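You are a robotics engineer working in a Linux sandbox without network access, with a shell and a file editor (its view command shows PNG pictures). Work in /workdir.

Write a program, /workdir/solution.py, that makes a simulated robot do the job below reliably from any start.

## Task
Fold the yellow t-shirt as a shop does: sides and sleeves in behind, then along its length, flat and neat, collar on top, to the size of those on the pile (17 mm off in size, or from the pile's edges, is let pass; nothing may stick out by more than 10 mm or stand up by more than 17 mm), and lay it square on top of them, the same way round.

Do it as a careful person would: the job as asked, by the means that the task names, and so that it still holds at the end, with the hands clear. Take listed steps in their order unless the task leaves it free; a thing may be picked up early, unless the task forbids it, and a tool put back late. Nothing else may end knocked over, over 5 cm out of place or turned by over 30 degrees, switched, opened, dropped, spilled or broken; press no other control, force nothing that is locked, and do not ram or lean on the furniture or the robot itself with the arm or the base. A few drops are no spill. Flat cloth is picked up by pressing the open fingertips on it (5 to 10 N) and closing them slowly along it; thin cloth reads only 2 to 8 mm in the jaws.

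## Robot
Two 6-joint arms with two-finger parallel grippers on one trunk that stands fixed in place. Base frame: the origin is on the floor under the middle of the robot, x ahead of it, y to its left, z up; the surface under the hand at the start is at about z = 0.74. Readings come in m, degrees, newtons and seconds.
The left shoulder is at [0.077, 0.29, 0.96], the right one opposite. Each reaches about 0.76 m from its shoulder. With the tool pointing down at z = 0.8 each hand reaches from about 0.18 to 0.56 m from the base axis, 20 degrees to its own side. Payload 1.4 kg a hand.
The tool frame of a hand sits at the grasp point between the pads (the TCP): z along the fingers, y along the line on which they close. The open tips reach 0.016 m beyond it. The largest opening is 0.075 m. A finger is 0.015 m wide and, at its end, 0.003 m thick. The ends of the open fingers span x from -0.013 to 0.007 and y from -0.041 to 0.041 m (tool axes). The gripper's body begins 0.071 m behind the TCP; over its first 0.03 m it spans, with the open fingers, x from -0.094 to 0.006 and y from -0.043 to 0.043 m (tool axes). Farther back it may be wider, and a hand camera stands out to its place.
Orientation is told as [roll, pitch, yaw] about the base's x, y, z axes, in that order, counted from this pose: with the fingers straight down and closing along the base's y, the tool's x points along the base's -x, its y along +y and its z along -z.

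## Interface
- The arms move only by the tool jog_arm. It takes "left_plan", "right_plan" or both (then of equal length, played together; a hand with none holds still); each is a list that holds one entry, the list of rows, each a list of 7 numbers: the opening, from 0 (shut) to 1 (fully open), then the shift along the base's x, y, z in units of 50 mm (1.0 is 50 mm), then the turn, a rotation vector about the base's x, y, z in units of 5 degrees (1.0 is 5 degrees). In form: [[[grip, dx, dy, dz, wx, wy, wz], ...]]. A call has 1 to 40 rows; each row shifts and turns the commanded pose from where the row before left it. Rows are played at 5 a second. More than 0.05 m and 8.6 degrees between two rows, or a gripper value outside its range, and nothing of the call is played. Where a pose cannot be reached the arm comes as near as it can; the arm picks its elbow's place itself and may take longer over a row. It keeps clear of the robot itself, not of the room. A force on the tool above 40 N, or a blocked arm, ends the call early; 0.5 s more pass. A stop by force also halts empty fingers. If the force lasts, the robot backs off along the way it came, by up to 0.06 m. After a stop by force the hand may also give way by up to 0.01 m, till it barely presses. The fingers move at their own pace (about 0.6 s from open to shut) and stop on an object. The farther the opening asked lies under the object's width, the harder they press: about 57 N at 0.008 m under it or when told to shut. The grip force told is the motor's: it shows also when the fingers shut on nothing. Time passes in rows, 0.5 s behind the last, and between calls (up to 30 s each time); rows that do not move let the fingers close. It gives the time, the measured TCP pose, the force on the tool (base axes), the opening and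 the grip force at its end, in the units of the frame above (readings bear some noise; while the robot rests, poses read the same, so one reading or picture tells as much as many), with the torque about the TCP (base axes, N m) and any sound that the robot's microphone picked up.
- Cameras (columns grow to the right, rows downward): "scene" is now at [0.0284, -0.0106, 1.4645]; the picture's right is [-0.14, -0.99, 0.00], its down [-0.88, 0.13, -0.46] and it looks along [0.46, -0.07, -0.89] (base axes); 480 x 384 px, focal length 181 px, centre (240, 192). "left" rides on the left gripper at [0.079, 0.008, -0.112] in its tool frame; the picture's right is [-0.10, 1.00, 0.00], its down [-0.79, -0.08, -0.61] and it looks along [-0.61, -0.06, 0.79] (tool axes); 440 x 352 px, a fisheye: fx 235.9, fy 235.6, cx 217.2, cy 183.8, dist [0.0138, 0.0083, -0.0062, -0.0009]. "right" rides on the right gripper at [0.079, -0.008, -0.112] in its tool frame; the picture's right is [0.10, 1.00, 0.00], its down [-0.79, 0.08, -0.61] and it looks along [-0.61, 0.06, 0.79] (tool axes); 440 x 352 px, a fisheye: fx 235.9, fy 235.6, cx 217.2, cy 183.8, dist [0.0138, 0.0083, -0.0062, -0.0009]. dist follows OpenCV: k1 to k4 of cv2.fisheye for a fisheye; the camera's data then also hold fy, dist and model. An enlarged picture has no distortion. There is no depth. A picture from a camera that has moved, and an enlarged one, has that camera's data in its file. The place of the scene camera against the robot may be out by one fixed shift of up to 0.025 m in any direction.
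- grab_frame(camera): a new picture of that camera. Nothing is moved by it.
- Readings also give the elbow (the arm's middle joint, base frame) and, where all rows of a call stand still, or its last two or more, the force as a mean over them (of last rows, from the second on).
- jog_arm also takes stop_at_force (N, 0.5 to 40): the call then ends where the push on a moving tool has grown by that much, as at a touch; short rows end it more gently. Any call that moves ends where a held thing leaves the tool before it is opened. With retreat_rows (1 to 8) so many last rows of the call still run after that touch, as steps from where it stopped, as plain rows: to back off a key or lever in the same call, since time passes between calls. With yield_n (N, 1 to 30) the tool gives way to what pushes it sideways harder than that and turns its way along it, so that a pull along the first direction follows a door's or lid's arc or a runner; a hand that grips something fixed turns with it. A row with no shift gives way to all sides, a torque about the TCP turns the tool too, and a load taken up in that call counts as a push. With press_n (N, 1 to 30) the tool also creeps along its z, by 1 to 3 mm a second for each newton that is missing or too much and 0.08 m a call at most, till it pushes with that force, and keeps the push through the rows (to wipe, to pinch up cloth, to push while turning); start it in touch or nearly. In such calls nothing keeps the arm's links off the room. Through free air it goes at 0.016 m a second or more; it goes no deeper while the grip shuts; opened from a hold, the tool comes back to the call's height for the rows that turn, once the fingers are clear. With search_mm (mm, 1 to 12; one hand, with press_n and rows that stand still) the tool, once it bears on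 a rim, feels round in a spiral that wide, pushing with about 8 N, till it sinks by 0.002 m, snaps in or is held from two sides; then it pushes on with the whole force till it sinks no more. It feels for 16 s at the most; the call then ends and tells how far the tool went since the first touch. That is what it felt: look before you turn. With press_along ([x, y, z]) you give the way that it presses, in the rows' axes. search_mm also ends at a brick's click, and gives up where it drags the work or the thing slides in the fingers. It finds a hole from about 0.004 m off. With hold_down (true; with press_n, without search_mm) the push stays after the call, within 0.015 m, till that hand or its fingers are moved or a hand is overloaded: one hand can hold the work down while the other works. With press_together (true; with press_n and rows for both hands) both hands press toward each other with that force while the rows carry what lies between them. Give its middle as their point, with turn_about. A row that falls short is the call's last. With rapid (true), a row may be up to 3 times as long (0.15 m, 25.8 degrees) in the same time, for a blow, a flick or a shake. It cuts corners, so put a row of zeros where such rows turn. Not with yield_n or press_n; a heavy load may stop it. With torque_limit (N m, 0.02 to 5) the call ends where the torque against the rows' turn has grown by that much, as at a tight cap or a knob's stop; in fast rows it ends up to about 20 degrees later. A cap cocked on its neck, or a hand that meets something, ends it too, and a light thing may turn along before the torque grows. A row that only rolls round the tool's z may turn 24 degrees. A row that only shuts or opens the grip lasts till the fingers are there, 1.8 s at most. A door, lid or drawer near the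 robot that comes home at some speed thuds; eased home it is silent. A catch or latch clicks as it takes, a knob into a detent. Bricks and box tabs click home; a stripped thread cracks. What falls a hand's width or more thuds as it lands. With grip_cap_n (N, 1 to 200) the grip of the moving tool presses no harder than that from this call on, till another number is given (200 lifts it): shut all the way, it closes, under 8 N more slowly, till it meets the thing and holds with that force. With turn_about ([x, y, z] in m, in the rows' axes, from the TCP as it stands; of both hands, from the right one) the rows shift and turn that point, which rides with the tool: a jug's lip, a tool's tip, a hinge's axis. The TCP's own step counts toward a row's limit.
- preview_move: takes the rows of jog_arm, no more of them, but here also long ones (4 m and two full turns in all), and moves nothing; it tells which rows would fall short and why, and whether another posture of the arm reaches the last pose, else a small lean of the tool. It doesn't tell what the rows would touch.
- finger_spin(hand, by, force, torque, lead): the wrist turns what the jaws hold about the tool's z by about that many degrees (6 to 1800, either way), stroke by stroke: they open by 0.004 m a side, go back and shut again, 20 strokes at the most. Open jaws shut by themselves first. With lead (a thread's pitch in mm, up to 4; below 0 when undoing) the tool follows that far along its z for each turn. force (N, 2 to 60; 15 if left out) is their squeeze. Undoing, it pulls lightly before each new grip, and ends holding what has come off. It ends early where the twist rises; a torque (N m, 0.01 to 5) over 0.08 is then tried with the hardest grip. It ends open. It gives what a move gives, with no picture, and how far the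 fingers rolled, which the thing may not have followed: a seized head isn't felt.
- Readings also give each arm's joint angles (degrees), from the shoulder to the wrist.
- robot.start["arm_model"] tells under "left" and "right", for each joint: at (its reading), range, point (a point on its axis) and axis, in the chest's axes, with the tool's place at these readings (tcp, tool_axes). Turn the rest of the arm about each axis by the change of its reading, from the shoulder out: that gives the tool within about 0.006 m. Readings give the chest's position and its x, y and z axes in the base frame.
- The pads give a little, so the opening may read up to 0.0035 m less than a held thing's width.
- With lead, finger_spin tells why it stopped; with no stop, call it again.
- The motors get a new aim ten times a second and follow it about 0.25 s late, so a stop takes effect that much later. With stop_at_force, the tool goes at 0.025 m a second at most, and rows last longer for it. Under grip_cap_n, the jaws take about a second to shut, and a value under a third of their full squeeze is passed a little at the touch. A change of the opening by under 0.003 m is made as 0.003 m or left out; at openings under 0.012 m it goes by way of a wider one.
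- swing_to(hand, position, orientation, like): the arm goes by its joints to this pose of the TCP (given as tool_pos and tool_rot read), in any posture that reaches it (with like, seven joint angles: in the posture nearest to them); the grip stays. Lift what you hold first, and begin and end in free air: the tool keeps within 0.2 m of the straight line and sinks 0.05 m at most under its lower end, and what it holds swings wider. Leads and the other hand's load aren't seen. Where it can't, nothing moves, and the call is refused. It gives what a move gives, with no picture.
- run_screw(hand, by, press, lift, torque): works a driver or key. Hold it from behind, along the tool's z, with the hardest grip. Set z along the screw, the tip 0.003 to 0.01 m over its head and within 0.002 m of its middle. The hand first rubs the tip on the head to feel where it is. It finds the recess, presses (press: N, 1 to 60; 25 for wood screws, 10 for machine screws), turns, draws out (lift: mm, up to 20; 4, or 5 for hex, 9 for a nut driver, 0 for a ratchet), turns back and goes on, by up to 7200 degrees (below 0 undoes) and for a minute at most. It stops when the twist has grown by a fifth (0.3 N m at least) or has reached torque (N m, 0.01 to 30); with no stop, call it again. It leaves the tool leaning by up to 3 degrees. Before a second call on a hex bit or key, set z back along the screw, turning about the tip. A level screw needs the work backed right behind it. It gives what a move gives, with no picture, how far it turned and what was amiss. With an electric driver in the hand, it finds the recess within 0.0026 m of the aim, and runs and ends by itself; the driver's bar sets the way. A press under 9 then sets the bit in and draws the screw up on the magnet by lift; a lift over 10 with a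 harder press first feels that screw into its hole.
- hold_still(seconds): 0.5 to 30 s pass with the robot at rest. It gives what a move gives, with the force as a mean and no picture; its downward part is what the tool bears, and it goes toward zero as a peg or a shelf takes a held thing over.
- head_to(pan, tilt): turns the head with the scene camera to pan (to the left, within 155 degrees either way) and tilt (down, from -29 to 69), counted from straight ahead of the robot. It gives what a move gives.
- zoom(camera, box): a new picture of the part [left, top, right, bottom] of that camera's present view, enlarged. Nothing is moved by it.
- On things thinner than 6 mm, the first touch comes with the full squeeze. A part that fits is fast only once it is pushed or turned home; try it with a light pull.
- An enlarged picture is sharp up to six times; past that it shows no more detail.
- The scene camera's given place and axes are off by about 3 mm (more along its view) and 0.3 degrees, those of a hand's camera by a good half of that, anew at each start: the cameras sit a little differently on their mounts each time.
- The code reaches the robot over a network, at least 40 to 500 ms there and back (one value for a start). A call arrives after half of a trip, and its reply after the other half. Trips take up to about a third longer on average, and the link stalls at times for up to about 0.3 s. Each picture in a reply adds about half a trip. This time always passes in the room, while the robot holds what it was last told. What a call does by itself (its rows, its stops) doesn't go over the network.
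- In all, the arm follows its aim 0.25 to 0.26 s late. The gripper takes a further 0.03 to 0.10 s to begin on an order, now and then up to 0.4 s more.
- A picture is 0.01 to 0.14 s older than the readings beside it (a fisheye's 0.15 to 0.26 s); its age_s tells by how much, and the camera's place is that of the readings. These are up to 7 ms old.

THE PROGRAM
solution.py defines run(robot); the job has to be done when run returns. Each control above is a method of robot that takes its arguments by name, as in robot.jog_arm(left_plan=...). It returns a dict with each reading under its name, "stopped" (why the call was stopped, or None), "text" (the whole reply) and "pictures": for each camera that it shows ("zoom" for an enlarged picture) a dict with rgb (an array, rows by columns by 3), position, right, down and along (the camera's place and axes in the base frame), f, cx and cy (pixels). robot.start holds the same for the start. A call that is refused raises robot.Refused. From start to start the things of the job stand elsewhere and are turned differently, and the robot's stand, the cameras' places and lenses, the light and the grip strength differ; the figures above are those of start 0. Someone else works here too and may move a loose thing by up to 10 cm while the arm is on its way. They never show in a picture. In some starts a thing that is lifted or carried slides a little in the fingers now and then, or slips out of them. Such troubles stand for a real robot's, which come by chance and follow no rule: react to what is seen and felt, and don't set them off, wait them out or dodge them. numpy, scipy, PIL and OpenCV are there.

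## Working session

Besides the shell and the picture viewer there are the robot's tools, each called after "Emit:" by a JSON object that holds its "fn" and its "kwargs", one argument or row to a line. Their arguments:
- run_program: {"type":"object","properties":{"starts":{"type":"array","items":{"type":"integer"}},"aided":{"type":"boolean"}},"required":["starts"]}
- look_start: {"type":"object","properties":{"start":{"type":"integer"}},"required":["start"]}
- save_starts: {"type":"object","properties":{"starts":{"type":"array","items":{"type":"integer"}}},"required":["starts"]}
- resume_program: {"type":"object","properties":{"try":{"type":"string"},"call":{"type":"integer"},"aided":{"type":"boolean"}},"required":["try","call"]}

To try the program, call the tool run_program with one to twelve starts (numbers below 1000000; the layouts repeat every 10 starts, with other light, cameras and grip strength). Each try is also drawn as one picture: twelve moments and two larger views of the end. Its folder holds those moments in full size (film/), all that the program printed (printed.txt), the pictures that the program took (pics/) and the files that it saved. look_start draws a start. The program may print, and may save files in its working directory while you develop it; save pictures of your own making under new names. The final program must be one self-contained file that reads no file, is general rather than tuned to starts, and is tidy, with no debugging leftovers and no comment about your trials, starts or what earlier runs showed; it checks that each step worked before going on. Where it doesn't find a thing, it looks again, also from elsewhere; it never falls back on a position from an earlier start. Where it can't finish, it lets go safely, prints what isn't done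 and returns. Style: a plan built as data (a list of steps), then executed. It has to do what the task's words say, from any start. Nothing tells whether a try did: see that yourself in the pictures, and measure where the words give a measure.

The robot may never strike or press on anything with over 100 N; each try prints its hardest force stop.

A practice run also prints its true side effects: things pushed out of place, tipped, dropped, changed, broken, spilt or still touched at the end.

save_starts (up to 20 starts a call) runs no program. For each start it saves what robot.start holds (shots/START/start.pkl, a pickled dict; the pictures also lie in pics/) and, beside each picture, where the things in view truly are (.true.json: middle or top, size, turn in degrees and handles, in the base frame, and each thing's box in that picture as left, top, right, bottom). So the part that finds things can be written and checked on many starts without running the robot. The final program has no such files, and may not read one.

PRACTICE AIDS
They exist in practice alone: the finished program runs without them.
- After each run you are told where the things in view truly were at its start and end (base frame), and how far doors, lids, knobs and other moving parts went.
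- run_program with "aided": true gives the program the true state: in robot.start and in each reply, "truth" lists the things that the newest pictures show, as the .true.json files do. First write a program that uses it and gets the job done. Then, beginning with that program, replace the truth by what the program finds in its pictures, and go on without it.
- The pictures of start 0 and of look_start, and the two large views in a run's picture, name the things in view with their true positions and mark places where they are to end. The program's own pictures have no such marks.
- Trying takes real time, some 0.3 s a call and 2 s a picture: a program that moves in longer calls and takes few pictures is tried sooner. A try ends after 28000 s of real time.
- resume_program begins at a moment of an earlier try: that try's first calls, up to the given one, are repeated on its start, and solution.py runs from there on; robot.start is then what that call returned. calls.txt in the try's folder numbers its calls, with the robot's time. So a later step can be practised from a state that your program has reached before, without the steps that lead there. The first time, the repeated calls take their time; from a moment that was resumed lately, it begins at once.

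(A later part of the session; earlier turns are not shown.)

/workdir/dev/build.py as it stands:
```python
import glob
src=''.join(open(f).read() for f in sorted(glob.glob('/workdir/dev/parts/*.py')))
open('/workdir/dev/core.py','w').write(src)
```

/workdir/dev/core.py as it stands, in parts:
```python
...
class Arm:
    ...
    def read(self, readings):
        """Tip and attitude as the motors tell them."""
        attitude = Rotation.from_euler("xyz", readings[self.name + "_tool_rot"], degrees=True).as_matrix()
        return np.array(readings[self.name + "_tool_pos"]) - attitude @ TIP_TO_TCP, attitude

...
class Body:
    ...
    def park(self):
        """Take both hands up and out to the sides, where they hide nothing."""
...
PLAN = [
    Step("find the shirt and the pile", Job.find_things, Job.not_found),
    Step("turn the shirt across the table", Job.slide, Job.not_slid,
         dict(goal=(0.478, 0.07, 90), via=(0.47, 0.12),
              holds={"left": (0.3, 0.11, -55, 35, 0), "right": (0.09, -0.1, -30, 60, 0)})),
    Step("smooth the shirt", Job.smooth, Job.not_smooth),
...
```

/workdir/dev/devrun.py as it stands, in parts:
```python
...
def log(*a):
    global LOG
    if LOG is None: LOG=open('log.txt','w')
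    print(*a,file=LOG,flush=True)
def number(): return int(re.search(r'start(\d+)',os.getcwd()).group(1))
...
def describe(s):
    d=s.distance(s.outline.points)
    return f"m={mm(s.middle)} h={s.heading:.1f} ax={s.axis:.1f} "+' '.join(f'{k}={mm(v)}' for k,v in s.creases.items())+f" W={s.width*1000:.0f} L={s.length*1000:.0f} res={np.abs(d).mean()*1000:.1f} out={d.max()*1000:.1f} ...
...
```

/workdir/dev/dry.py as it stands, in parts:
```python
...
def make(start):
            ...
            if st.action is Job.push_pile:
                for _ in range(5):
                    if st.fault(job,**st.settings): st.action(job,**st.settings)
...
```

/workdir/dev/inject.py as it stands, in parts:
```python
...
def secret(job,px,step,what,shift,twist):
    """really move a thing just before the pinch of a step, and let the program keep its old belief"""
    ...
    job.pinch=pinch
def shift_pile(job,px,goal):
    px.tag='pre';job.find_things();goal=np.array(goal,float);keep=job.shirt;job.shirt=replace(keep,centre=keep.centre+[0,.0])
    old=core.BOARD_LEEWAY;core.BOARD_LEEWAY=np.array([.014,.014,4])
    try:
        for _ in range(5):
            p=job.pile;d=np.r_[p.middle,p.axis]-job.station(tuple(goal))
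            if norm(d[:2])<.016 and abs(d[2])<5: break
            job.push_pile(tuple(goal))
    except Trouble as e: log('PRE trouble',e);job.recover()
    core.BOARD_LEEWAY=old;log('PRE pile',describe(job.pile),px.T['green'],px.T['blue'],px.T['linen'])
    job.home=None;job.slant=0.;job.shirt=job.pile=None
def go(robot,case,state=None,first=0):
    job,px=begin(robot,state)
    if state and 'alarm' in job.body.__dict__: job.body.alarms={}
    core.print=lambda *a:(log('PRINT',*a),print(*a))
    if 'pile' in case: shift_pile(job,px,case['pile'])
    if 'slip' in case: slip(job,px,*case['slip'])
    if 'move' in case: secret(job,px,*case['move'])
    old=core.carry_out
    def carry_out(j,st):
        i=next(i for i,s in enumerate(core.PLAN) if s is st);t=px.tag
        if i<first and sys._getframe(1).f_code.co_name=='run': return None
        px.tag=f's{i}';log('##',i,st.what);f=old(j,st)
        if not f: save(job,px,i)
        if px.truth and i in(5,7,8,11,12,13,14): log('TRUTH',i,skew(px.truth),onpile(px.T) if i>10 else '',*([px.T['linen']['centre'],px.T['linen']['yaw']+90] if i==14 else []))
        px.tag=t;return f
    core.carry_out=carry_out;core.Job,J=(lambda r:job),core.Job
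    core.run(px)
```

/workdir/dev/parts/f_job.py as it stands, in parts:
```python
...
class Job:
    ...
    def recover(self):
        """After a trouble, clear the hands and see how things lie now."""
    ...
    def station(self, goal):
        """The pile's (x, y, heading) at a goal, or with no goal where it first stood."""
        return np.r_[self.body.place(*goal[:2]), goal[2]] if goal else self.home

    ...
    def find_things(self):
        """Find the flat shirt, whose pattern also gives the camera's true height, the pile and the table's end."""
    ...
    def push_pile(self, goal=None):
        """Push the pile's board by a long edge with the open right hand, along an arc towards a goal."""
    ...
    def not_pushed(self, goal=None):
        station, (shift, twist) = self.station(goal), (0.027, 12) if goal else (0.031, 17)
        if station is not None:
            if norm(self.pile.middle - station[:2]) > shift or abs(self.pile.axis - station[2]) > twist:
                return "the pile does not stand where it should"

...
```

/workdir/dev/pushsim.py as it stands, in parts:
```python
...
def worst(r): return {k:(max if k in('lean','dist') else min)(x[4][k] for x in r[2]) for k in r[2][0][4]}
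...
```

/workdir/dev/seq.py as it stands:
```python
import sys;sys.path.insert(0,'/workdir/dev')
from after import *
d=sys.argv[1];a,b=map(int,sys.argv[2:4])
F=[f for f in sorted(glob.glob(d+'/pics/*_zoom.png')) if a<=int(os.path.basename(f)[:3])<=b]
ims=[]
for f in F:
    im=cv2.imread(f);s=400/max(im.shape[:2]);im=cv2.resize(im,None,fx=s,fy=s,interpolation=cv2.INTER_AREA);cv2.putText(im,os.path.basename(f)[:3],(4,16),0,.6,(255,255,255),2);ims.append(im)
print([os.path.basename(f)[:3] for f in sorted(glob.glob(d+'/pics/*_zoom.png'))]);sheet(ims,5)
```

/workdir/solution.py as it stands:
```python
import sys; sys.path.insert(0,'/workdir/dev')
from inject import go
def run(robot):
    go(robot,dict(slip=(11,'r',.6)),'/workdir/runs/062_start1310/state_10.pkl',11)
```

```bash
cd /workdir; grep -v sight runs/064_start1310/log.txt | cut -c1-260 | head -60; python dev/seq.py runs/064_start1310 0 200
```

```text
## 11 pull the shirt onto the pile
   91 TRUE 
   91 pile m=[388.7 -57.7] h=8.9 ax=8.7 left=[72.6 87.3] right=[77.  95.4] end=[233.7 227.4] W=176 L=221 res=1.4 out=5.9 in=-7.6 top 0.774
   93 TRUE 
   93 shirt m=[692.9   0.2] h=8.0 ax=8.5 left=[76.4 90.6] right=[82.8 89.3] end=[231.6 228.9] W=176 L=222 res=2.2 out=23.8 in=-9.3 top 0.774
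   94 hover      t=180 w=9 l p=[581  42 841] o=[-81  32   6] err=[ 1.8 -2.2  8.9] F=[1.7 0.8 2. ] op=50.0 gf=0
   94 hover      t=180 w=9 r p=[596 -75 841] o=[99 32 -6] err=[ 2.   0.7 -1.6] F=[-3.3 -0.9 -0.1] op=50.0 gf=0
   95 TRUE green=[379. -52.] h=8 blue=[12, 7] yellow=[303, 15] box=[[203, 98], [207, -73], [407, -68], [411, 105]] hem=[[386, 34], [382, 15]] neck=[415, 8] top=0.774
   98 pinch      t=185 w=52 l p=[604  46 744] o=[-81  32   6] err=[-0.4 -6.6 12.7] F=[-4.5  1.3 10.8] op=8.6 gf=18
   98 pinch      t=185 w=52 r p=[618 -72 744] o=[99 32 -6] err=[4.6 3.1 9.5] F=[-3.1 -0.9 10.6] op=8.3 gf=14
   99 TRUE green=[379. -52.] h=8 blue=[12, 7] yellow=[305, 13] box=[[218, 87], [227, -67], [406, -72], [411, 102]] hem=[[387, 31], [382, 12]] neck=[415, 5] top=0.774
INJECT slip 11 ['right'] 0.6
  100 carry      t=189 w=107 l p=[426   5 859] o=[-81  32  24] err=[ 0.6 -1.5  0.2] F=[ 6.2 -3.3 -1.2] op=7.6 gf=12
  100 carry      t=189 w=107 r p=[ 445 -111  859] o=[ 99  32 -24] err=[-1.   2.3 -1. ] F=[ 6.2  1.1 -0.8] op=7.9 gf=13
  101 carry      t=193 w=151 r p=[ 445 -111  889] o=[ 99  32 -24] err=[ 0.2  0.5 -1.2] F=[-0.6  1.   0. ] op=0.0 gf=44
  102 TRUE green=[379. -52.] h=8 blue=[12, 7] yellow=[111, -1] box=[[40, 81], [26, -81], [193, -90], [211, 80]] hem=[[177, 14], [171, -6]] neck=[209, -15] top=0.869
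PRINT While trying to pull the shirt onto the pile: a move ended early (slip).
  104 clear_hand t=196 w=179 l p=[431   3 861] o=[-83  31  25] err=[-2.9  2.4 -0.6] F=[-2.5  2.4 -1.1] op=38.5 gf=0
  104 clear_hand t=196 w=179 r p=[ 449 -110  890] o=[ 99  34 -22] err=[ 2.1 -0.2  8.5] F=[-4.6 -0.3 -0.3] op=38.2 gf=0
  109 TRUE green=[379. -52.] h=8 blue=[12, 8] yellow=[112, -2] box=[[23, 87], [16, -75], [196, -90], [215, 80]] hem=[[180, 13], [174, -6]] neck=[212, -17] top=0.821
  111 TRUE green=[379. -52.] h=8 blue=[12, 8] yellow=[112, -2] box=[[23, 87], [16, -75], [196, -90], [215, 80]] hem=[[180, 13], [174, -6]] neck=[212, -17] top=0.821
  111 pile m=[388.7 -57.7] h=8.9 ax=8.7 left=[72.6 87.3] right=[77.  95.4] end=[233.7 227.4] W=176 L=221 res=1.4 out=5.9 in=-7.6 top 0.821
== state 11 saved at call 111
TRUTH 11 hemspread=20 neck-hem lateral=9 along=39 sides=[192. 162. 181. 171.] top=0.821 green=[379. -52.] h=8 blue=[12, 8] yellow=[112, -2] box=[[23, 87], [16, -75], [196, -90], [215, 80]] hem=[[180, 13], [174, -6]] neck=[212, -17] top=0.821
## 12 draw the shirt square
  112 hover      t=208 w=196 l p=[405   5 892] o=[-87  32   6] err=[-0.1  1.5  1.3] F=[-0.8  1.1 -1.7] op=49.7 gf=0
  112 hover      t=208 w=196 r p=[ 412 -103  892] o=[93 32 -6] err=[-1.6 -0.4  2.1] F=[-2.1 -0.9 -2.6] op=50.0 gf=0
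  113 TRUE green=[379. -52.] h=8 blue=[12, 8] yellow=[112, -2] box=[[23, 87], [16, -75], [196, -90], [215, 80]] hem=[[180, 13], [174, -6]] neck=[212, -17] top=0.821
  114 pinch      t=212 w=243 l p=[427   7 795] o=[-87  32   6] err=[ 2.4 -2.9 10.2] F=[-4.3  1.9 11.8] op=6.5 gf=32
  114 pinch      t=212 w=243 r p=[ 435 -102  795] o=[93 32 -6] err=[2.2 1.5 7.9] F=[-6.6 -1.  10.6] op=6.5 gf=45
  115 carry      t=218 w=317 l p=[321 -12 845] o=[-80  32  30] err=[-1.  -3.9  0.9] F=[ 2.9 -3.9 -1.3] op=6.5 gf=31
  115 carry      t=218 w=317 r p=[ 341 -123  845] o=[100  32 -30] err=[-2.9  2.2  0.4] F=[ 5.4  1.9 -0.5] op=6.1 gf=44
  116 TRUE green=[364. -53.] h=8 blue=[25, 7] yellow=[30, -3] box=[[-55, 74], [-46, -89], [129, -87], [134, 84]] hem=[[118, 18], [108, -4]] neck=[129, -11] top=0.859
  116 drift -1.8 creep 14.5
  117 carry      t=220 w=343 l p=[279 -18 831] o=[-79  32  33] err=[-1.9 -4.3 -0.2] F=[1.1 0.4 1. ] op=6.5 gf=31
  117 carry      t=220 w=343 r p=[ 301 -129  831] o=[101  32 -33] err=[-2.   2.2  0. ] F=[ 3.4  0.5 -0.1] op=5.8 gf=43
  118 let_go     t=223 w=361 l p=[241 -24 891] o=[-79  32  10] err=[ 0.2 -0.1  1.4] F=[ 0.6 -3.3 -3.1] op=38.5 gf=0
  118 let_go     t=223 w=361 r p=[ 263 -134  891] o=[101  32 -10] err=[-0.6 -0.4  0.8] F=[-2.9 -0.5 -3.3] op=37.8 gf=0
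  121 TRUE green=[364. -53.] h=8 blue=[25, 7] yellow=[-9, -3] box=[[-111, 74], [-99, -93], [96, -83], [93, 90]] hem=[[80, 22], [73, 0]] neck=[102, -6] top=0.822
  121 pile m=[388.7 -57.7] h=8.9 ax=8.7 left=[72.6 87.3] right=[77.  95.4] end=[233.7 227.4] W=176 L=221 res=1.4 out=5.9 in=-7.6 top 0.822
== state 12 saved at call 121
TRUTH 12 hemspread=23 neck-hem lateral=9 along=30 sides=[205. 168. 196. 173.] top=0.822 green=[364. -53.] h=8 blue=[25, 7] yellow=[-9, -3] box=[[-111, 74], [-99, -93], [96, -83], [93, 90]] hem=[[80, 22], [73, 0]] neck=[102, -6] top=0.822
## 13 pat the shirt flat
  122 hover      t=233 w=372 l p=[280 -14 867] o=[-81  36   0] err=[ 1.1  1.1 -1.8] F=[-3.1  1.9  1.4] op=0.0 gf=44
  122 hover      t=233 w=372 r p=[ 299 -132  867] o=[99 36  0] err=[-0.8  1.  -2. ] F=[1.5 0.5 2.6] op=0.0 gf=44
  124 pat        t=240 w=422 l p=[433  13 847] o=[-81  36   0] err=[-0.2  1.9 -1.8] F=[-1.3 -0.5 -3.6] op=0.0 gf=44
  124 pat        t=240 w=422 r p=[ 453 -110  847] o=[99 36  0] err=[-2.2 -0.1 -0.3] F=[ 1.4  1.1 -3.6] op=0.0 gf=44
  127 pile m=[388.7 -57.7] h=8.9 ax=8.7 left=[72.6 87.3] right=[77.  95.4] end=[233.7 227.4] W=176 L=221 res=1.4 out=5.9 in=-7.6 top 0.82
== state 13 saved at call 127
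TRUTH 13 hemspread=24 neck-hem lateral=11 along=27 sides=[204. 169. 194. 178.] top=0.82 green=[364. -53.] h=8 blue=[25, 7] yellow=[-10, -2] box=[[-113, 75], [-101, -93], [93, -87], [91, 91]] hem=[[80, 23], [73, 0]] neck=[99, -7] top=0.82
## 14 push the pile back into its place
  129 pile m=[388.7 -57.5] h=6.7 ax=9.3 left=[56.  93.3] right=[94.2 91.6] end=[229.9 241.3] W=178 L=216 res=10.1 out=19.4 in=-27.0 top 0.82
  129 plan way=-192 bend=-0.6 from [388.7 -57.5   9.3] to [ 429.9 -244.6   15.5] goal [ 497.  -425.1   16.9]
  130 hover      t=250 w=436 r p=[358  85 844] o=[98 -1  0] err=[ 0.2  3.7 -1.3] F=[-4.8 -7.3 -1. ] op=60.1 gf=0
  132 push_pile  t=259 w=477 r p=[ 385 -108  844] o=[104  -2   0] err=[ 2.7 -0.2  2.5] F=[ 0.  -1.7 -3.3] op=60.1 gf=0
  135 pile m=[ 429.5 -249.9] h=14.4 ax=17.1 left=[65.3 93.7] right=[101.1  89.1] end=[233.3 245.9] W=180 L=212 res=10.4 out=19.8 in=-27.5 top 0.82
  137 pile m=[ 429.5 -249.7] h=13.8 ax=17.0 left=[59.7 92.2] right=[107.1  90.7] end=[231.7 245.5] W=180 L=213 res=10.6 out=19.6 in=-29.1 top 0.82
  137 plan way=-187 bend=-0.3 from [ 429.5 -249.7   17. ] to [ 489.1 -427.4   20. ] goal [ 497.  -425.1   16.9]
  138 hover      t=269 w=490 r p=[ 383 -111  844] o=[104  -2   0] err=[-3.1 -3.3 -2.7] F=[-1.8 -1.1  0.9] op=60.1 gf=0
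  140 push_pile  t=278 w=512 r p=[ 437 -293  844] o=[107  -2   0] err=[ 0.4 -1.5 -2.3] F=[ 0.3 -0.9 -0.4] op=60.1 gf=0
['114', '116', '118', '120', '125', '128', '136', '138', '140', '144', '149', '151', '156', '158', '160', '165', '167', '169', '174']
```

View /workdir/dev/m.png

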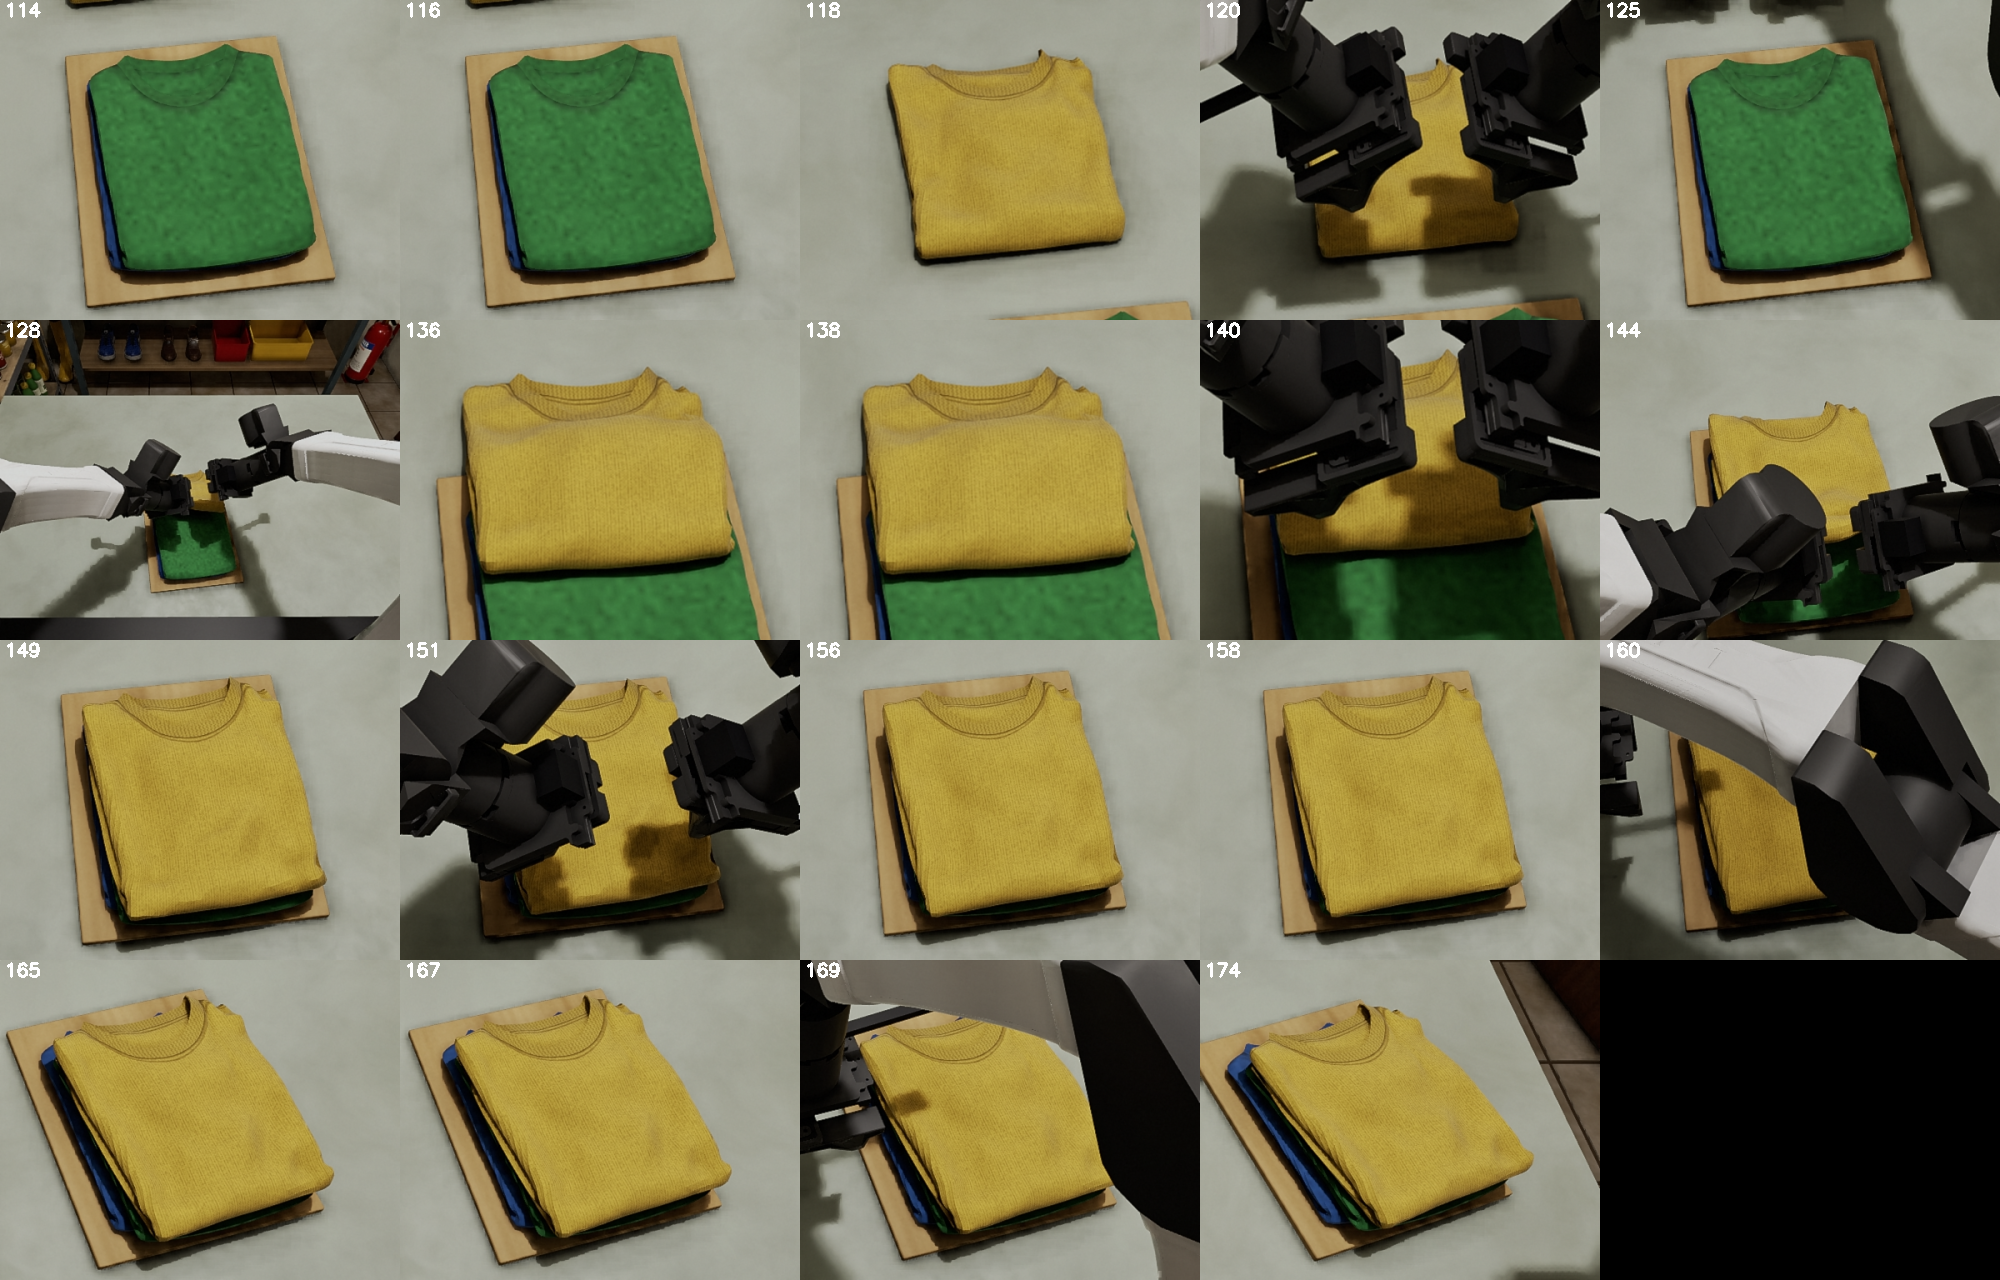

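```bash
cd /workdir && python - <<'E'
def sub(f,a,b):
    s=open(f).read();assert s.count(a)==1,(f,a,s.count(a));open(f,'w').write(s.replace(a,b))
I='dev/inject.py'
sub(I,"px.tag='pre';job.find_things();goal=np.array(goal,float);keep=job.shirt;job.shirt=replace(keep,centre=keep.centre+[0,.0])","px.tag='pre';log('## PRE',goal);goal=np.array(goal,float)")
sub(I,"job.home=None;job.slant=0.;job.shirt=job.pile=None","job.home=None;job.slant=0.")
sub(I,"px.T['green'],px.T['blue'],px.T['linen'])","*[(px.T[k]['centre'],px.T[k]['yaw']+90) for k in('green','blue','linen') if k in px.T])")
sub(I,"    if 'pile' in case: shift_pile(job,px,case['pile'])\n","")
sub(I,"        px.tag=f's{i}';log('##',i,st.what)","        if i==9 and 'pile' in case: shift_pile(job,px,case.pop('pile'))\n        px.tag=f's{i}';log('##',i,st.what)")
sub(I,"if i==14 else []","if i==14 and 'linen' in px.T else []")
sub(I,"for _ in range(5):","for _ in range(4):")
E
cat > dev/wrap_inject.py <<'E'
import sys; sys.path.insert(0,'/workdir/dev')
from inject import go,number
CASES=[dict(move=(3,'shirt',(.09,.04),15),pile=(.52,-.44,-30)),
 dict(move=(5,'shirt',(.1,0),0),pile=(.52,-.37,-28)),
 dict(move=(7,'shirt',(0,.1),-10),pile=(.5,-.45,-20)),
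 dict(move=(11,'shirt',(0,.08),0),pile=(.41,-.36,-30)),
 dict(move=(11,'pile',(0,-.08),0),pile=(.41,-.44,30)),
 dict(slip=(11,'l',.1),pile=(.525,-.36,30)),
 dict(slip=(11,'r',.25),pile=(.52,-.45,0)),
 dict(slip=(11,'lr',.42)),
 dict(slip=(11,'l',.9),pile=(.41,-.45,-30)),
 dict(slip=(7,'l',.8)),
 dict(slip=(3,'l',.7)),
 dict(slip=(7,'r',.5))]
def run(robot):
    go(robot,CASES[number()-1320])
E
cp dev/wrap_inject.py solution.py; python dev/build.py; cp -r dev/parts dev/parts_065
python - <<'E'
# dry check of the wrapper's helpers
import sys;sys.path.insert(0,'/workdir/dev')
import os;os.makedirs('/tmp/x_start1320',exist_ok=True);os.chdir('/tmp/x_start1320')
from dry import *
import inject,devrun
inject.describe=lambda s:(s.middle,s.axis)
class P: tag='';T={}
for k,c in enumerate([(3,'shirt',(.09,.04),15),(5,'shirt',(.1,0),0),(7,'shirt',(0,.1),-10),(11,'shirt',(0,.08),0),(11,'pile',(0,-.08),0)]):
    job,f=make(k);job.verbose=False;px=P();job.body.park();inject.secret(job,px,*c)
    for i,st in list(enumerate(PLAN))[1:12]:
        if i==2: continue
        if i==9: inject.shift_pile(job,px,[(.52,-.44,-30),(.52,-.37,-28),(.5,-.45,-20),(.41,-.36,-30),(.41,-.44,30)][k])
        px.tag=f's{i}';job.worst={};st.action(job,**st.settings)
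        if i==9:
            for _ in range(5):
                if st.fault(job,**st.settings): st.action(job,**st.settings)
        job.fake_after(st)
        if i==c[0]: print(k,{a:round(b) for a,b in job.worst.items() if b<12 and 'lean' not in a})
print(open('log.txt').read())
E
```

```text
0 {'rtable': -20}
1 {}
2 {'rJ4': 12}
3 {'lpile': 1, 'rpile': 1, 'rtable': 4}
4 {'lpile': 1, 'rpile': 1}
INJECT move shirt (0.09, 0.04) 15
INJECT done
## PRE (0.52, -0.44, -30)
PRE pile (array([ 0.5, -0.2]), np.float64(1.3909671616503019))
INJECT move shirt (0.1, 0) 0
INJECT done
## PRE (0.52, -0.37, -28)
PRE pile (array([ 0.5, -0.4]), np.float64(-46.65379185640479))
INJECT move shirt (0, 0.1) -10
INJECT done
## PRE (0.5, -0.45, -20)
PRE pile (array([ 0.5, -0.4]), np.float64(-20.021019884329128))
## PRE (0.41, -0.36, -30)
PRE pile (array([ 0.4, -0.4]), np.float64(-30.865927159189845))
INJECT move shirt (0, 0.08) 0
INJECT done
## PRE (0.41, -0.44, 30)
PRE pile (array([ 0.4, -0.1]), np.float64(2.9714263747260876))
INJECT move pile (0, -0.08) 0
INJECT done
```

```bash
cd /workdir && python - <<'E'
s=open('dev/inject.py').read()
a=s.index('def shift_pile');b=s.index('def go(')
s=s[:a]+'''def shift_pile(job,px,goal):
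    px.tag='pre';log('## PRE',goal);st=core.PLAN[9]
    try:
        for _ in range(6):
            if st.fault(job,**st.settings): st.action(job,**st.settings)
        job.home=job.station(goal);log('## PRE out')
        for _ in range(6):
            if job.not_pushed() or abs(job.pile.axis-goal[2])>9 and _<4: job.push_pile()
    except Trouble as e: log('PRE trouble',e);job.recover()
    log('PRE pile',describe(job.pile),*[(px.T[k]['centre'],px.T[k]['yaw']+90) for k in('green','blue','linen') if k in px.T])
    job.home=None;job.slant=0.
'''+s[b:]
open('dev/inject.py','w').write(s)
E
sed -i "s/move=(3,'shirt',(.09,.04),15)/move=(3,'shirt',(.02,.095),15)/" dev/wrap_inject.py; cp dev/wrap_inject.py solution.py
python - <<'E'
import sys;sys.path.insert(0,'/workdir/dev')
import os;os.chdir('/tmp/x_start1320')
from dry import *
import inject,devrun
inject.describe=lambda s:((s.middle*1000).round(),round(s.axis))
class P: tag='';T={}
for k,g in [(0,(.52,-.44,-30)),(1,(.52,-.37,-28)),(2,(.5,-.45,-20)),(3,(.41,-.36,-30)),(4,(.41,-.44,30)),(5,(.525,-.36,30)),(6,(.52,-.45,0)),(8,(.41,-.45,-30))]:
    job,f=make(k);job.verbose=False;px=P();job.body.park()
    if k==0: inject.secret(job,px,3,'shirt',(.02,.095),15)
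    for i,st in list(enumerate(PLAN))[1:9]:
        if i==2: continue
        px.tag=f's{i}';job.worst={};st.action(job,**st.settings);job.fake_after(st)
        if i==3 and k==0: print(k,{a:round(b) for a,b in job.worst.items() if b<12 and 'lean' not in a})
    inject.shift_pile(job,px,g);print(k,len(job.pushes))
print(open('log.txt').read())
E
```

```text
0 {'rtable': 5}
0 6
1 5
2 5
3 4
4 4
5 4
6 4
8 4
INJECT move shirt (0.02, 0.095) 15
INJECT done
## PRE (0.52, -0.44, -30)
## PRE out
PRE pile (array([ 515., -437.]), -29)
## PRE (0.52, -0.37, -28)
## PRE out
PRE pile (array([ 515., -364.]), -24)
## PRE (0.5, -0.45, -20)
## PRE out
PRE pile (array([ 499., -450.]), -19)
## PRE (0.41, -0.36, -30)
## PRE out
PRE pile (array([ 407., -361.]), -27)
## PRE (0.41, -0.44, 30)
## PRE out
PRE pile (array([ 410., -440.]), 30)
## PRE (0.525, -0.36, 30)
## PRE out
PRE pile (array([ 520., -362.]), 32)
## PRE (0.52, -0.45, 0)
## PRE out
PRE pile (array([ 520., -450.]), 0)
## PRE (0.41, -0.45, -30)
## PRE out
PRE pile (array([ 410., -450.]), -30)
```

Emit:
{"fn": "run_program", "kwargs": {
  "starts": [1320,1321,1322,1323,1324,1325,1326,1327,1328,1329,1330,1331],
  "aided": true
}}

```text
start 1320: the program ran to its end; ended at 512 s after 200 calls; force stops 0; side effects: shirt board was pushed out of place; picture: runs/065_start1320/film.png
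truly, at the start (base frame, m): yellow t-shirt middle [0.549, -0.022, 0.742], its own corners (two of the hem, then the upper outer ends) [[0.32, -0.191, 0.742], [0.316, 0.142, 0.742], [0.661, 0.232, 0.743], [0.667, -0.273, 0.743]], the middle of its top edge [0.752, -0.019, 0.742], 100% lying open; folded green t-shirt middle [0.484, -0.418, 0.78], turned -74.0 degrees; folded blue t-shirt middle [0.493, -0.406, 0.759], turned -76.0 degrees; linen board middle [0.487, -0.412, 0.744], turned -75.0 degrees
truly, at the end (base frame, m): yellow t-shirt middle [0.381, -0.059, 0.802], its own corners (two of the hem, then the upper outer ends) [[0.47, -0.033, 0.801], [0.469, -0.06, 0.801], [0.427, -0.05, 0.809], [0.434, -0.059, 0.796]], the middle of its top edge [0.485, -0.03, 0.793], 27% lying open
While trying to fold the near side in: something has been moved.
The shirt lies folded on the pile.

start 1321: the program ran to its end; ended at 547 s after 242 calls; force stops 0; side effects: shirt board was pushed out of place; picture: runs/065_start1321/film.png
truly, at the start (base frame, m): yellow t-shirt middle [0.525, 0.045, 0.742], its own corners (two of the hem, then the upper outer ends) [[0.255, -0.048, 0.742], [0.35, 0.271, 0.742], [0.707, 0.255, 0.743], [0.563, -0.229, 0.743]], the middle of its top edge [0.719, -0.012, 0.742], 100% lying open; folded green t-shirt middle [0.436, -0.368, 0.78], turned -77.0 degrees; folded blue t-shirt middle [0.447, -0.356, 0.759], turned -79.0 degrees; linen board middle [0.44, -0.363, 0.744], turned -78.0 degrees
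truly, at the end (base frame, m): yellow t-shirt middle [0.538, -0.34, 0.803], its own corners (two of the hem, then the upper outer ends) [[0.634, -0.367, 0.8], [0.62, -0.399, 0.801], [0.568, -0.33, 0.812], [0.538, -0.316, 0.8]], the middle of its top edge [0.632, -0.39, 0.8], 27% lying open; folded green t-shirt middle [0.547, -0.349, 0.78], turned -118.0 degrees; folded blue t-shirt middle [0.555, -0.346, 0.759], turned -121.0 degrees; linen board middle [0.552, -0.35, 0.744], turned -118.0 degrees
While trying to fold the far side in: something has been moved.
The shirt lies folded on the pile.

start 1322: the program ran to its end; ended at 410 s after 210 calls; force stops 0; side effects: shirt board was pushed out of place; picture: runs/065_start1322/film.png
truly, at the start (base frame, m): yellow t-shirt middle [0.525, 0.061, 0.742], its own corners (two of the hem, then the upper outer ends) [[0.25, -0.014, 0.742], [0.366, 0.298, 0.742], [0.721, 0.257, 0.743], [0.544, -0.216, 0.743]], the middle of its top edge [0.715, -0.01, 0.742], 100% lying open; folded green t-shirt middle [0.503, -0.437, 0.78], turned -70.0 degrees; folded blue t-shirt middle [0.511, -0.427, 0.759], turned -73.0 degrees; linen board middle [0.506, -0.431, 0.744], turned -71.0 degrees
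truly, at the end (base frame, m): yellow t-shirt middle [0.494, -0.44, 0.803], its own corners (two of the hem, then the upper outer ends) [[0.574, -0.456, 0.802], [0.565, -0.484, 0.8], [0.551, -0.451, 0.811], [0.527, -0.415, 0.799]], the middle of its top edge [0.599, -0.476, 0.792], 28% lying open; folded green t-shirt middle [0.501, -0.446, 0.78], turned -110.0 degrees; folded blue t-shirt middle [0.52, -0.446, 0.759], turned -113.0 degrees; linen board middle [0.518, -0.449, 0.744], turned -111.0 degrees
While trying to fold the shoulders over to the hem: something has been moved.
The shirt lies folded on the pile.

start 1323: the program ran to its end; ended at 349 s after 193 calls; force stops 0; side effects: none; picture: runs/065_start1323/film.png
truly, at the start (base frame, m): yellow t-shirt middle [0.497, 0.123, 0.742], its own corners (two of the hem, then the upper outer ends) [[0.274, -0.055, 0.742], [0.257, 0.278, 0.742], [0.599, 0.381, 0.743], [0.625, -0.123, 0.743]], the middle of its top edge [0.7, 0.134, 0.742], 100% lying open; folded green t-shirt middle [0.45, -0.359, 0.78], turned -103.0 degrees; folded blue t-shirt middle [0.46, -0.36, 0.759], turned -105.0 degrees; linen board middle [0.456, -0.356, 0.744], turned -104.0 degrees
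truly, at the end (base frame, m): yellow t-shirt middle [0.411, -0.343, 0.802], its own corners (two of the hem, then the upper outer ends) [[0.502, -0.359, 0.801], [0.487, -0.377, 0.801], [0.462, -0.357, 0.803], [0.439, -0.398, 0.801]], the middle of its top edge [0.507, -0.398, 0.792], 28% lying open; folded green t-shirt middle [0.41, -0.342, 0.78], turned -116.0 degrees; folded blue t-shirt middle [0.428, -0.341, 0.759], turned -118.0 degrees; linen board middle [0.427, -0.345, 0.744], turned -116.0 degrees
While trying to pull the shirt onto the pile: something has been moved.
The shirt lies folded on the pile.

start 1324: the program ran to its end; ended at 428 s after 211 calls; force stops 0; side effects: shirt board was pushed out of place; picture: runs/065_start1324/film.png
truly, at the start (base frame, m): yellow t-shirt middle [0.497, 0.01, 0.742], its own corners (two of the hem, then the upper outer ends) [[0.29, -0.186, 0.742], [0.245, 0.144, 0.742], [0.577, 0.275, 0.743], [0.645, -0.225, 0.743]], the middle of its top edge [0.698, 0.037, 0.742], 100% lying open; folded green t-shirt middle [0.469, -0.4, 0.78], turned -98.0 degrees; folded blue t-shirt middle [0.479, -0.404, 0.759], turned -100.0 degrees; linen board middle [0.475, -0.396, 0.744], turned -99.0 degrees
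truly, at the end (base frame, m): yellow t-shirt middle [0.424, -0.473, 0.803], its own corners (two of the hem, then the upper outer ends) [[0.494, -0.425, 0.8], [0.506, -0.449, 0.8], [0.462, -0.442, 0.81], [0.433, -0.437, 0.799]], the middle of its top edge [0.527, -0.433, 0.792], 27% lying open; folded green t-shirt middle [0.428, -0.473, 0.78], turned -68.0 degrees; folded blue t-shirt middle [0.436, -0.465, 0.759], turned -71.0 degrees; linen board middle [0.432, -0.467, 0.744], turned -69.0 degrees
While trying to pull the shirt onto the pile: something has been moved.
The shirt lies folded on the pile.

start 1325: the program ran to its end; ended at 427 s after 200 calls; force stops 0; side effects: shirt board was pushed out of place; picture: runs/065_start1325/film.png
truly, at the start (base frame, m): yellow t-shirt middle [0.465, 0.05, 0.742], its own corners (two of the hem, then the upper outer ends) [[0.186, -0.008, 0.742], [0.32, 0.296, 0.742], [0.671, 0.235, 0.743], [0.468, -0.227, 0.743]], the middle of its top edge [0.65, -0.031, 0.742], 100% lying open; folded green t-shirt middle [0.433, -0.383, 0.78], turned -89.0 degrees; folded blue t-shirt middle [0.443, -0.379, 0.759], turned -91.0 degrees; linen board middle [0.438, -0.378, 0.744], turned -90.0 degrees
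truly, at the end (base frame, m): yellow t-shirt middle [0.506, -0.381, 0.802], its own corners (two of the hem, then the upper outer ends) [[0.58, -0.332, 0.801], [0.597, -0.351, 0.8], [0.532, -0.351, 0.804], [0.545, -0.384, 0.799]], the middle of its top edge [0.587, -0.332, 0.801], 26% lying open; folded green t-shirt middle [0.511, -0.373, 0.78], turned -58.0 degrees; folded blue t-shirt middle [0.522, -0.365, 0.759], turned -61.0 degrees; linen board middle [0.522, -0.367, 0.744], turned -58.0 degrees
While trying to pull the shirt onto the pile: a move ended early (slip).
The shirt lies folded on the pile.

start 1326: the program ran to its end; ended at 389 s after 195 calls; force stops 0; side effects: none; picture: runs/065_start1326/film.png
truly, at the start (base frame, m): yellow t-shirt middle [0.473, 0.041, 0.742], its own corners (two of the hem, then the upper outer ends) [[0.267, -0.157, 0.742], [0.22, 0.173, 0.742], [0.551, 0.307, 0.743], [0.622, -0.193, 0.743]], the middle of its top edge [0.674, 0.07, 0.742], 100% lying open; folded green t-shirt middle [0.513, -0.392, 0.78], turned -93.0 degrees; folded blue t-shirt middle [0.523, -0.392, 0.759], turned -96.0 degrees; linen board middle [0.519, -0.388, 0.744], turned -94.0 degrees
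truly, at the end (base frame, m): yellow t-shirt middle [0.509, -0.439, 0.802], its own corners (two of the hem, then the upper outer ends) [[0.604, -0.435, 0.801], [0.593, -0.459, 0.8], [0.531, -0.423, 0.81], [0.528, -0.471, 0.802]], the middle of its top edge [0.617, -0.441, 0.793], 27% lying open; folded green t-shirt middle [0.518, -0.433, 0.78], turned -93.0 degrees; folded blue t-shirt middle [0.528, -0.436, 0.759], turned -96.0 degrees; linen board middle [0.525, -0.434, 0.744], turned -95.0 degrees
While trying to pull the shirt onto the pile: a move ended early (slip).
The shirt lies folded on the pile.

start 1327: the program ran to its end; ended at 329 s after 170 calls; force stops 0; side effects: none; picture: runs/065_start1327/film.png
truly, at the start (base frame, m): yellow t-shirt middle [0.481, 0.055, 0.742], its own corners (two of the hem, then the upper outer ends) [[0.239, -0.095, 0.742], [0.262, 0.237, 0.742], [0.613, 0.298, 0.743], [0.578, -0.205, 0.743]], the middle of its top edge [0.683, 0.04, 0.742], 100% lying open; folded green t-shirt middle [0.473, -0.44, 0.78], turned -120.0 degrees; folded blue t-shirt middle [0.482, -0.436, 0.759], turned -122.0 degrees; linen board middle [0.48, -0.438, 0.744], turned -121.0 degrees
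truly, at the end (base frame, m): yellow t-shirt middle [0.445, -0.417, 0.802], its own corners (two of the hem, then the upper outer ends) [[0.522, -0.445, 0.803], [0.512, -0.468, 0.801], [0.5, -0.431, 0.806], [0.481, -0.364, 0.799]], the middle of its top edge [0.541, -0.471, 0.792], 28% lying open; folded green t-shirt middle [0.447, -0.422, 0.78], turned -117.0 degrees; folded blue t-shirt middle [0.468, -0.424, 0.759], turned -120.0 degrees; linen board middle [0.471, -0.429, 0.744], turned -119.0 degrees
While trying to pull the shirt onto the pile: a move ended early (slip).
The shirt lies folded on the pile.

start 1328: the program ran to its end; ended at 474 s after 201 calls; force stops 0; side effects: none; picture: runs/065_start1328/film.png
truly, at the start (base frame, m): yellow t-shirt middle [0.513, 0.041, 0.742], its own corners (two of the hem, then the upper outer ends) [[0.239, -0.039, 0.742], [0.35, 0.275, 0.742], [0.705, 0.241, 0.743], [0.537, -0.235, 0.743]], the middle of its top edge [0.704, -0.026, 0.742], 100% lying open; folded green t-shirt middle [0.412, -0.434, 0.78], turned -89.0 degrees; folded blue t-shirt middle [0.422, -0.43, 0.759], turned -92.0 degrees; linen board middle [0.417, -0.429, 0.744], turned -91.0 degrees
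truly, at the end (base frame, m): yellow t-shirt middle [0.393, -0.442, 0.803], its own corners (two of the hem, then the upper outer ends) [[0.487, -0.487, 0.801], [0.454, -0.503, 0.801], [0.42, -0.432, 0.81], [0.377, -0.404, 0.802]], the middle of its top edge [0.49, -0.486, 0.804], 27% lying open; folded green t-shirt middle [0.406, -0.446, 0.78], turned -119.0 degrees; folded blue t-shirt middle [0.42, -0.447, 0.759], turned -122.0 degrees; linen board middle [0.418, -0.451, 0.744], turned -121.0 degrees
While trying to pull the shirt onto the pile: a move ended early (slip).
The shirt lies folded on the pile.

start 1329: the program ran to its end; ended at 297 s after 169 calls; force stops 0; side effects: none; picture: runs/065_start1329/film.png
truly, at the start (base frame, m): yellow t-shirt middle [0.549, 0.052, 0.742], its own corners (two of the hem, then the upper outer ends) [[0.401, -0.193, 0.742], [0.27, 0.113, 0.742], [0.555, 0.329, 0.743], [0.753, -0.135, 0.743]], the middle of its top edge [0.735, 0.131, 0.742], 100% lying open; folded green t-shirt middle [0.514, -0.449, 0.78], turned -63.0 degrees; folded blue t-shirt middle [0.52, -0.445, 0.759], turned -65.0 degrees; linen board middle [0.516, -0.442, 0.744], turned -64.0 degrees
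truly, at the end (base frame, m): yellow t-shirt middle [0.519, -0.448, 0.802], its own corners (two of the hem, then the upper outer ends) [[0.601, -0.392, 0.8], [0.617, -0.422, 0.805], [0.554, -0.423, 0.806], [0.546, -0.415, 0.8]], the middle of its top edge [0.617, -0.417, 0.809], 27% lying open; folded green t-shirt middle [0.52, -0.446, 0.78], turned -67.0 degrees; folded blue t-shirt middle [0.532, -0.437, 0.759], turned -69.0 degrees; linen board middle [0.529, -0.44, 0.744], turned -68.0 degrees
While trying to fold the shoulders over to the hem: a move ended early (slip).
The shirt lies folded on the pile.

start 1330: the program ran to its end; ended at 294 s after 144 calls; force stops 0; side effects: none; picture: runs/065_start1330/film.png
truly, at the start (base frame, m): yellow t-shirt middle [0.549, -0.022, 0.742], its own corners (two of the hem, then the upper outer ends) [[0.32, -0.191, 0.742], [0.316, 0.142, 0.742], [0.661, 0.232, 0.743], [0.667, -0.273, 0.743]], the middle of its top edge [0.752, -0.019, 0.742], 100% lying open; folded green t-shirt middle [0.484, -0.418, 0.78], turned -74.0 degrees; folded blue t-shirt middle [0.493, -0.406, 0.759], turned -76.0 degrees; linen board middle [0.487, -0.412, 0.744], turned -75.0 degrees
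truly, at the end (base frame, m): yellow t-shirt middle [0.465, -0.43, 0.803], its own corners (two of the hem, then the upper outer ends) [[0.551, -0.397, 0.801], [0.556, -0.419, 0.8], [0.48, -0.492, 0.803], [0.44, -0.361, 0.799]], the middle of its top edge [0.567, -0.394, 0.793], 26% lying open; folded green t-shirt middle [0.47, -0.425, 0.78], turned -73.0 degrees; folded blue t-shirt middle [0.49, -0.411, 0.759], turned -76.0 degrees; linen board middle [0.486, -0.42, 0.744], turned -74.0 degrees
While trying to fold the near side in: a move ended early (slip).
The shirt lies folded on the pile.

start 1331: the program ran to its end; ended at 325 s after 161 calls; force stops 0; side effects: none; picture: runs/065_start1331/film.png
truly, at the start (base frame, m): yellow t-shirt middle [0.525, 0.045, 0.742], its own corners (two of the hem, then the upper outer ends) [[0.255, -0.048, 0.742], [0.351, 0.271, 0.742], [0.707, 0.254, 0.743], [0.563, -0.229, 0.743]], the middle of its top edge [0.719, -0.013, 0.742], 100% lying open; folded green t-shirt middle [0.436, -0.369, 0.78], turned -77.0 degrees; folded blue t-shirt middle [0.446, -0.356, 0.759], turned -79.0 degrees; linen board middle [0.44, -0.363, 0.744], turned -78.0 degrees
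truly, at the end (base frame, m): yellow t-shirt middle [0.41, -0.388, 0.804], its own corners (two of the hem, then the upper outer ends) [[0.543, -0.342, 0.802], [0.552, -0.392, 0.807], [0.403, -0.391, 0.809], [0.427, -0.353, 0.8]], the middle of its top edge [0.463, -0.393, 0.797], 29% lying open; folded green t-shirt middle [0.44, -0.386, 0.78], turned -81.0 degrees; folded blue t-shirt middle [0.451, -0.374, 0.759], turned -83.0 degrees; linen board middle [0.444, -0.38, 0.744], turned -82.0 degrees
While trying to fold the shoulders over to the hem: a move ended early (slip).
Giving up: the shirt is not of the pile's size. Not done: pat the shirt flat.
```

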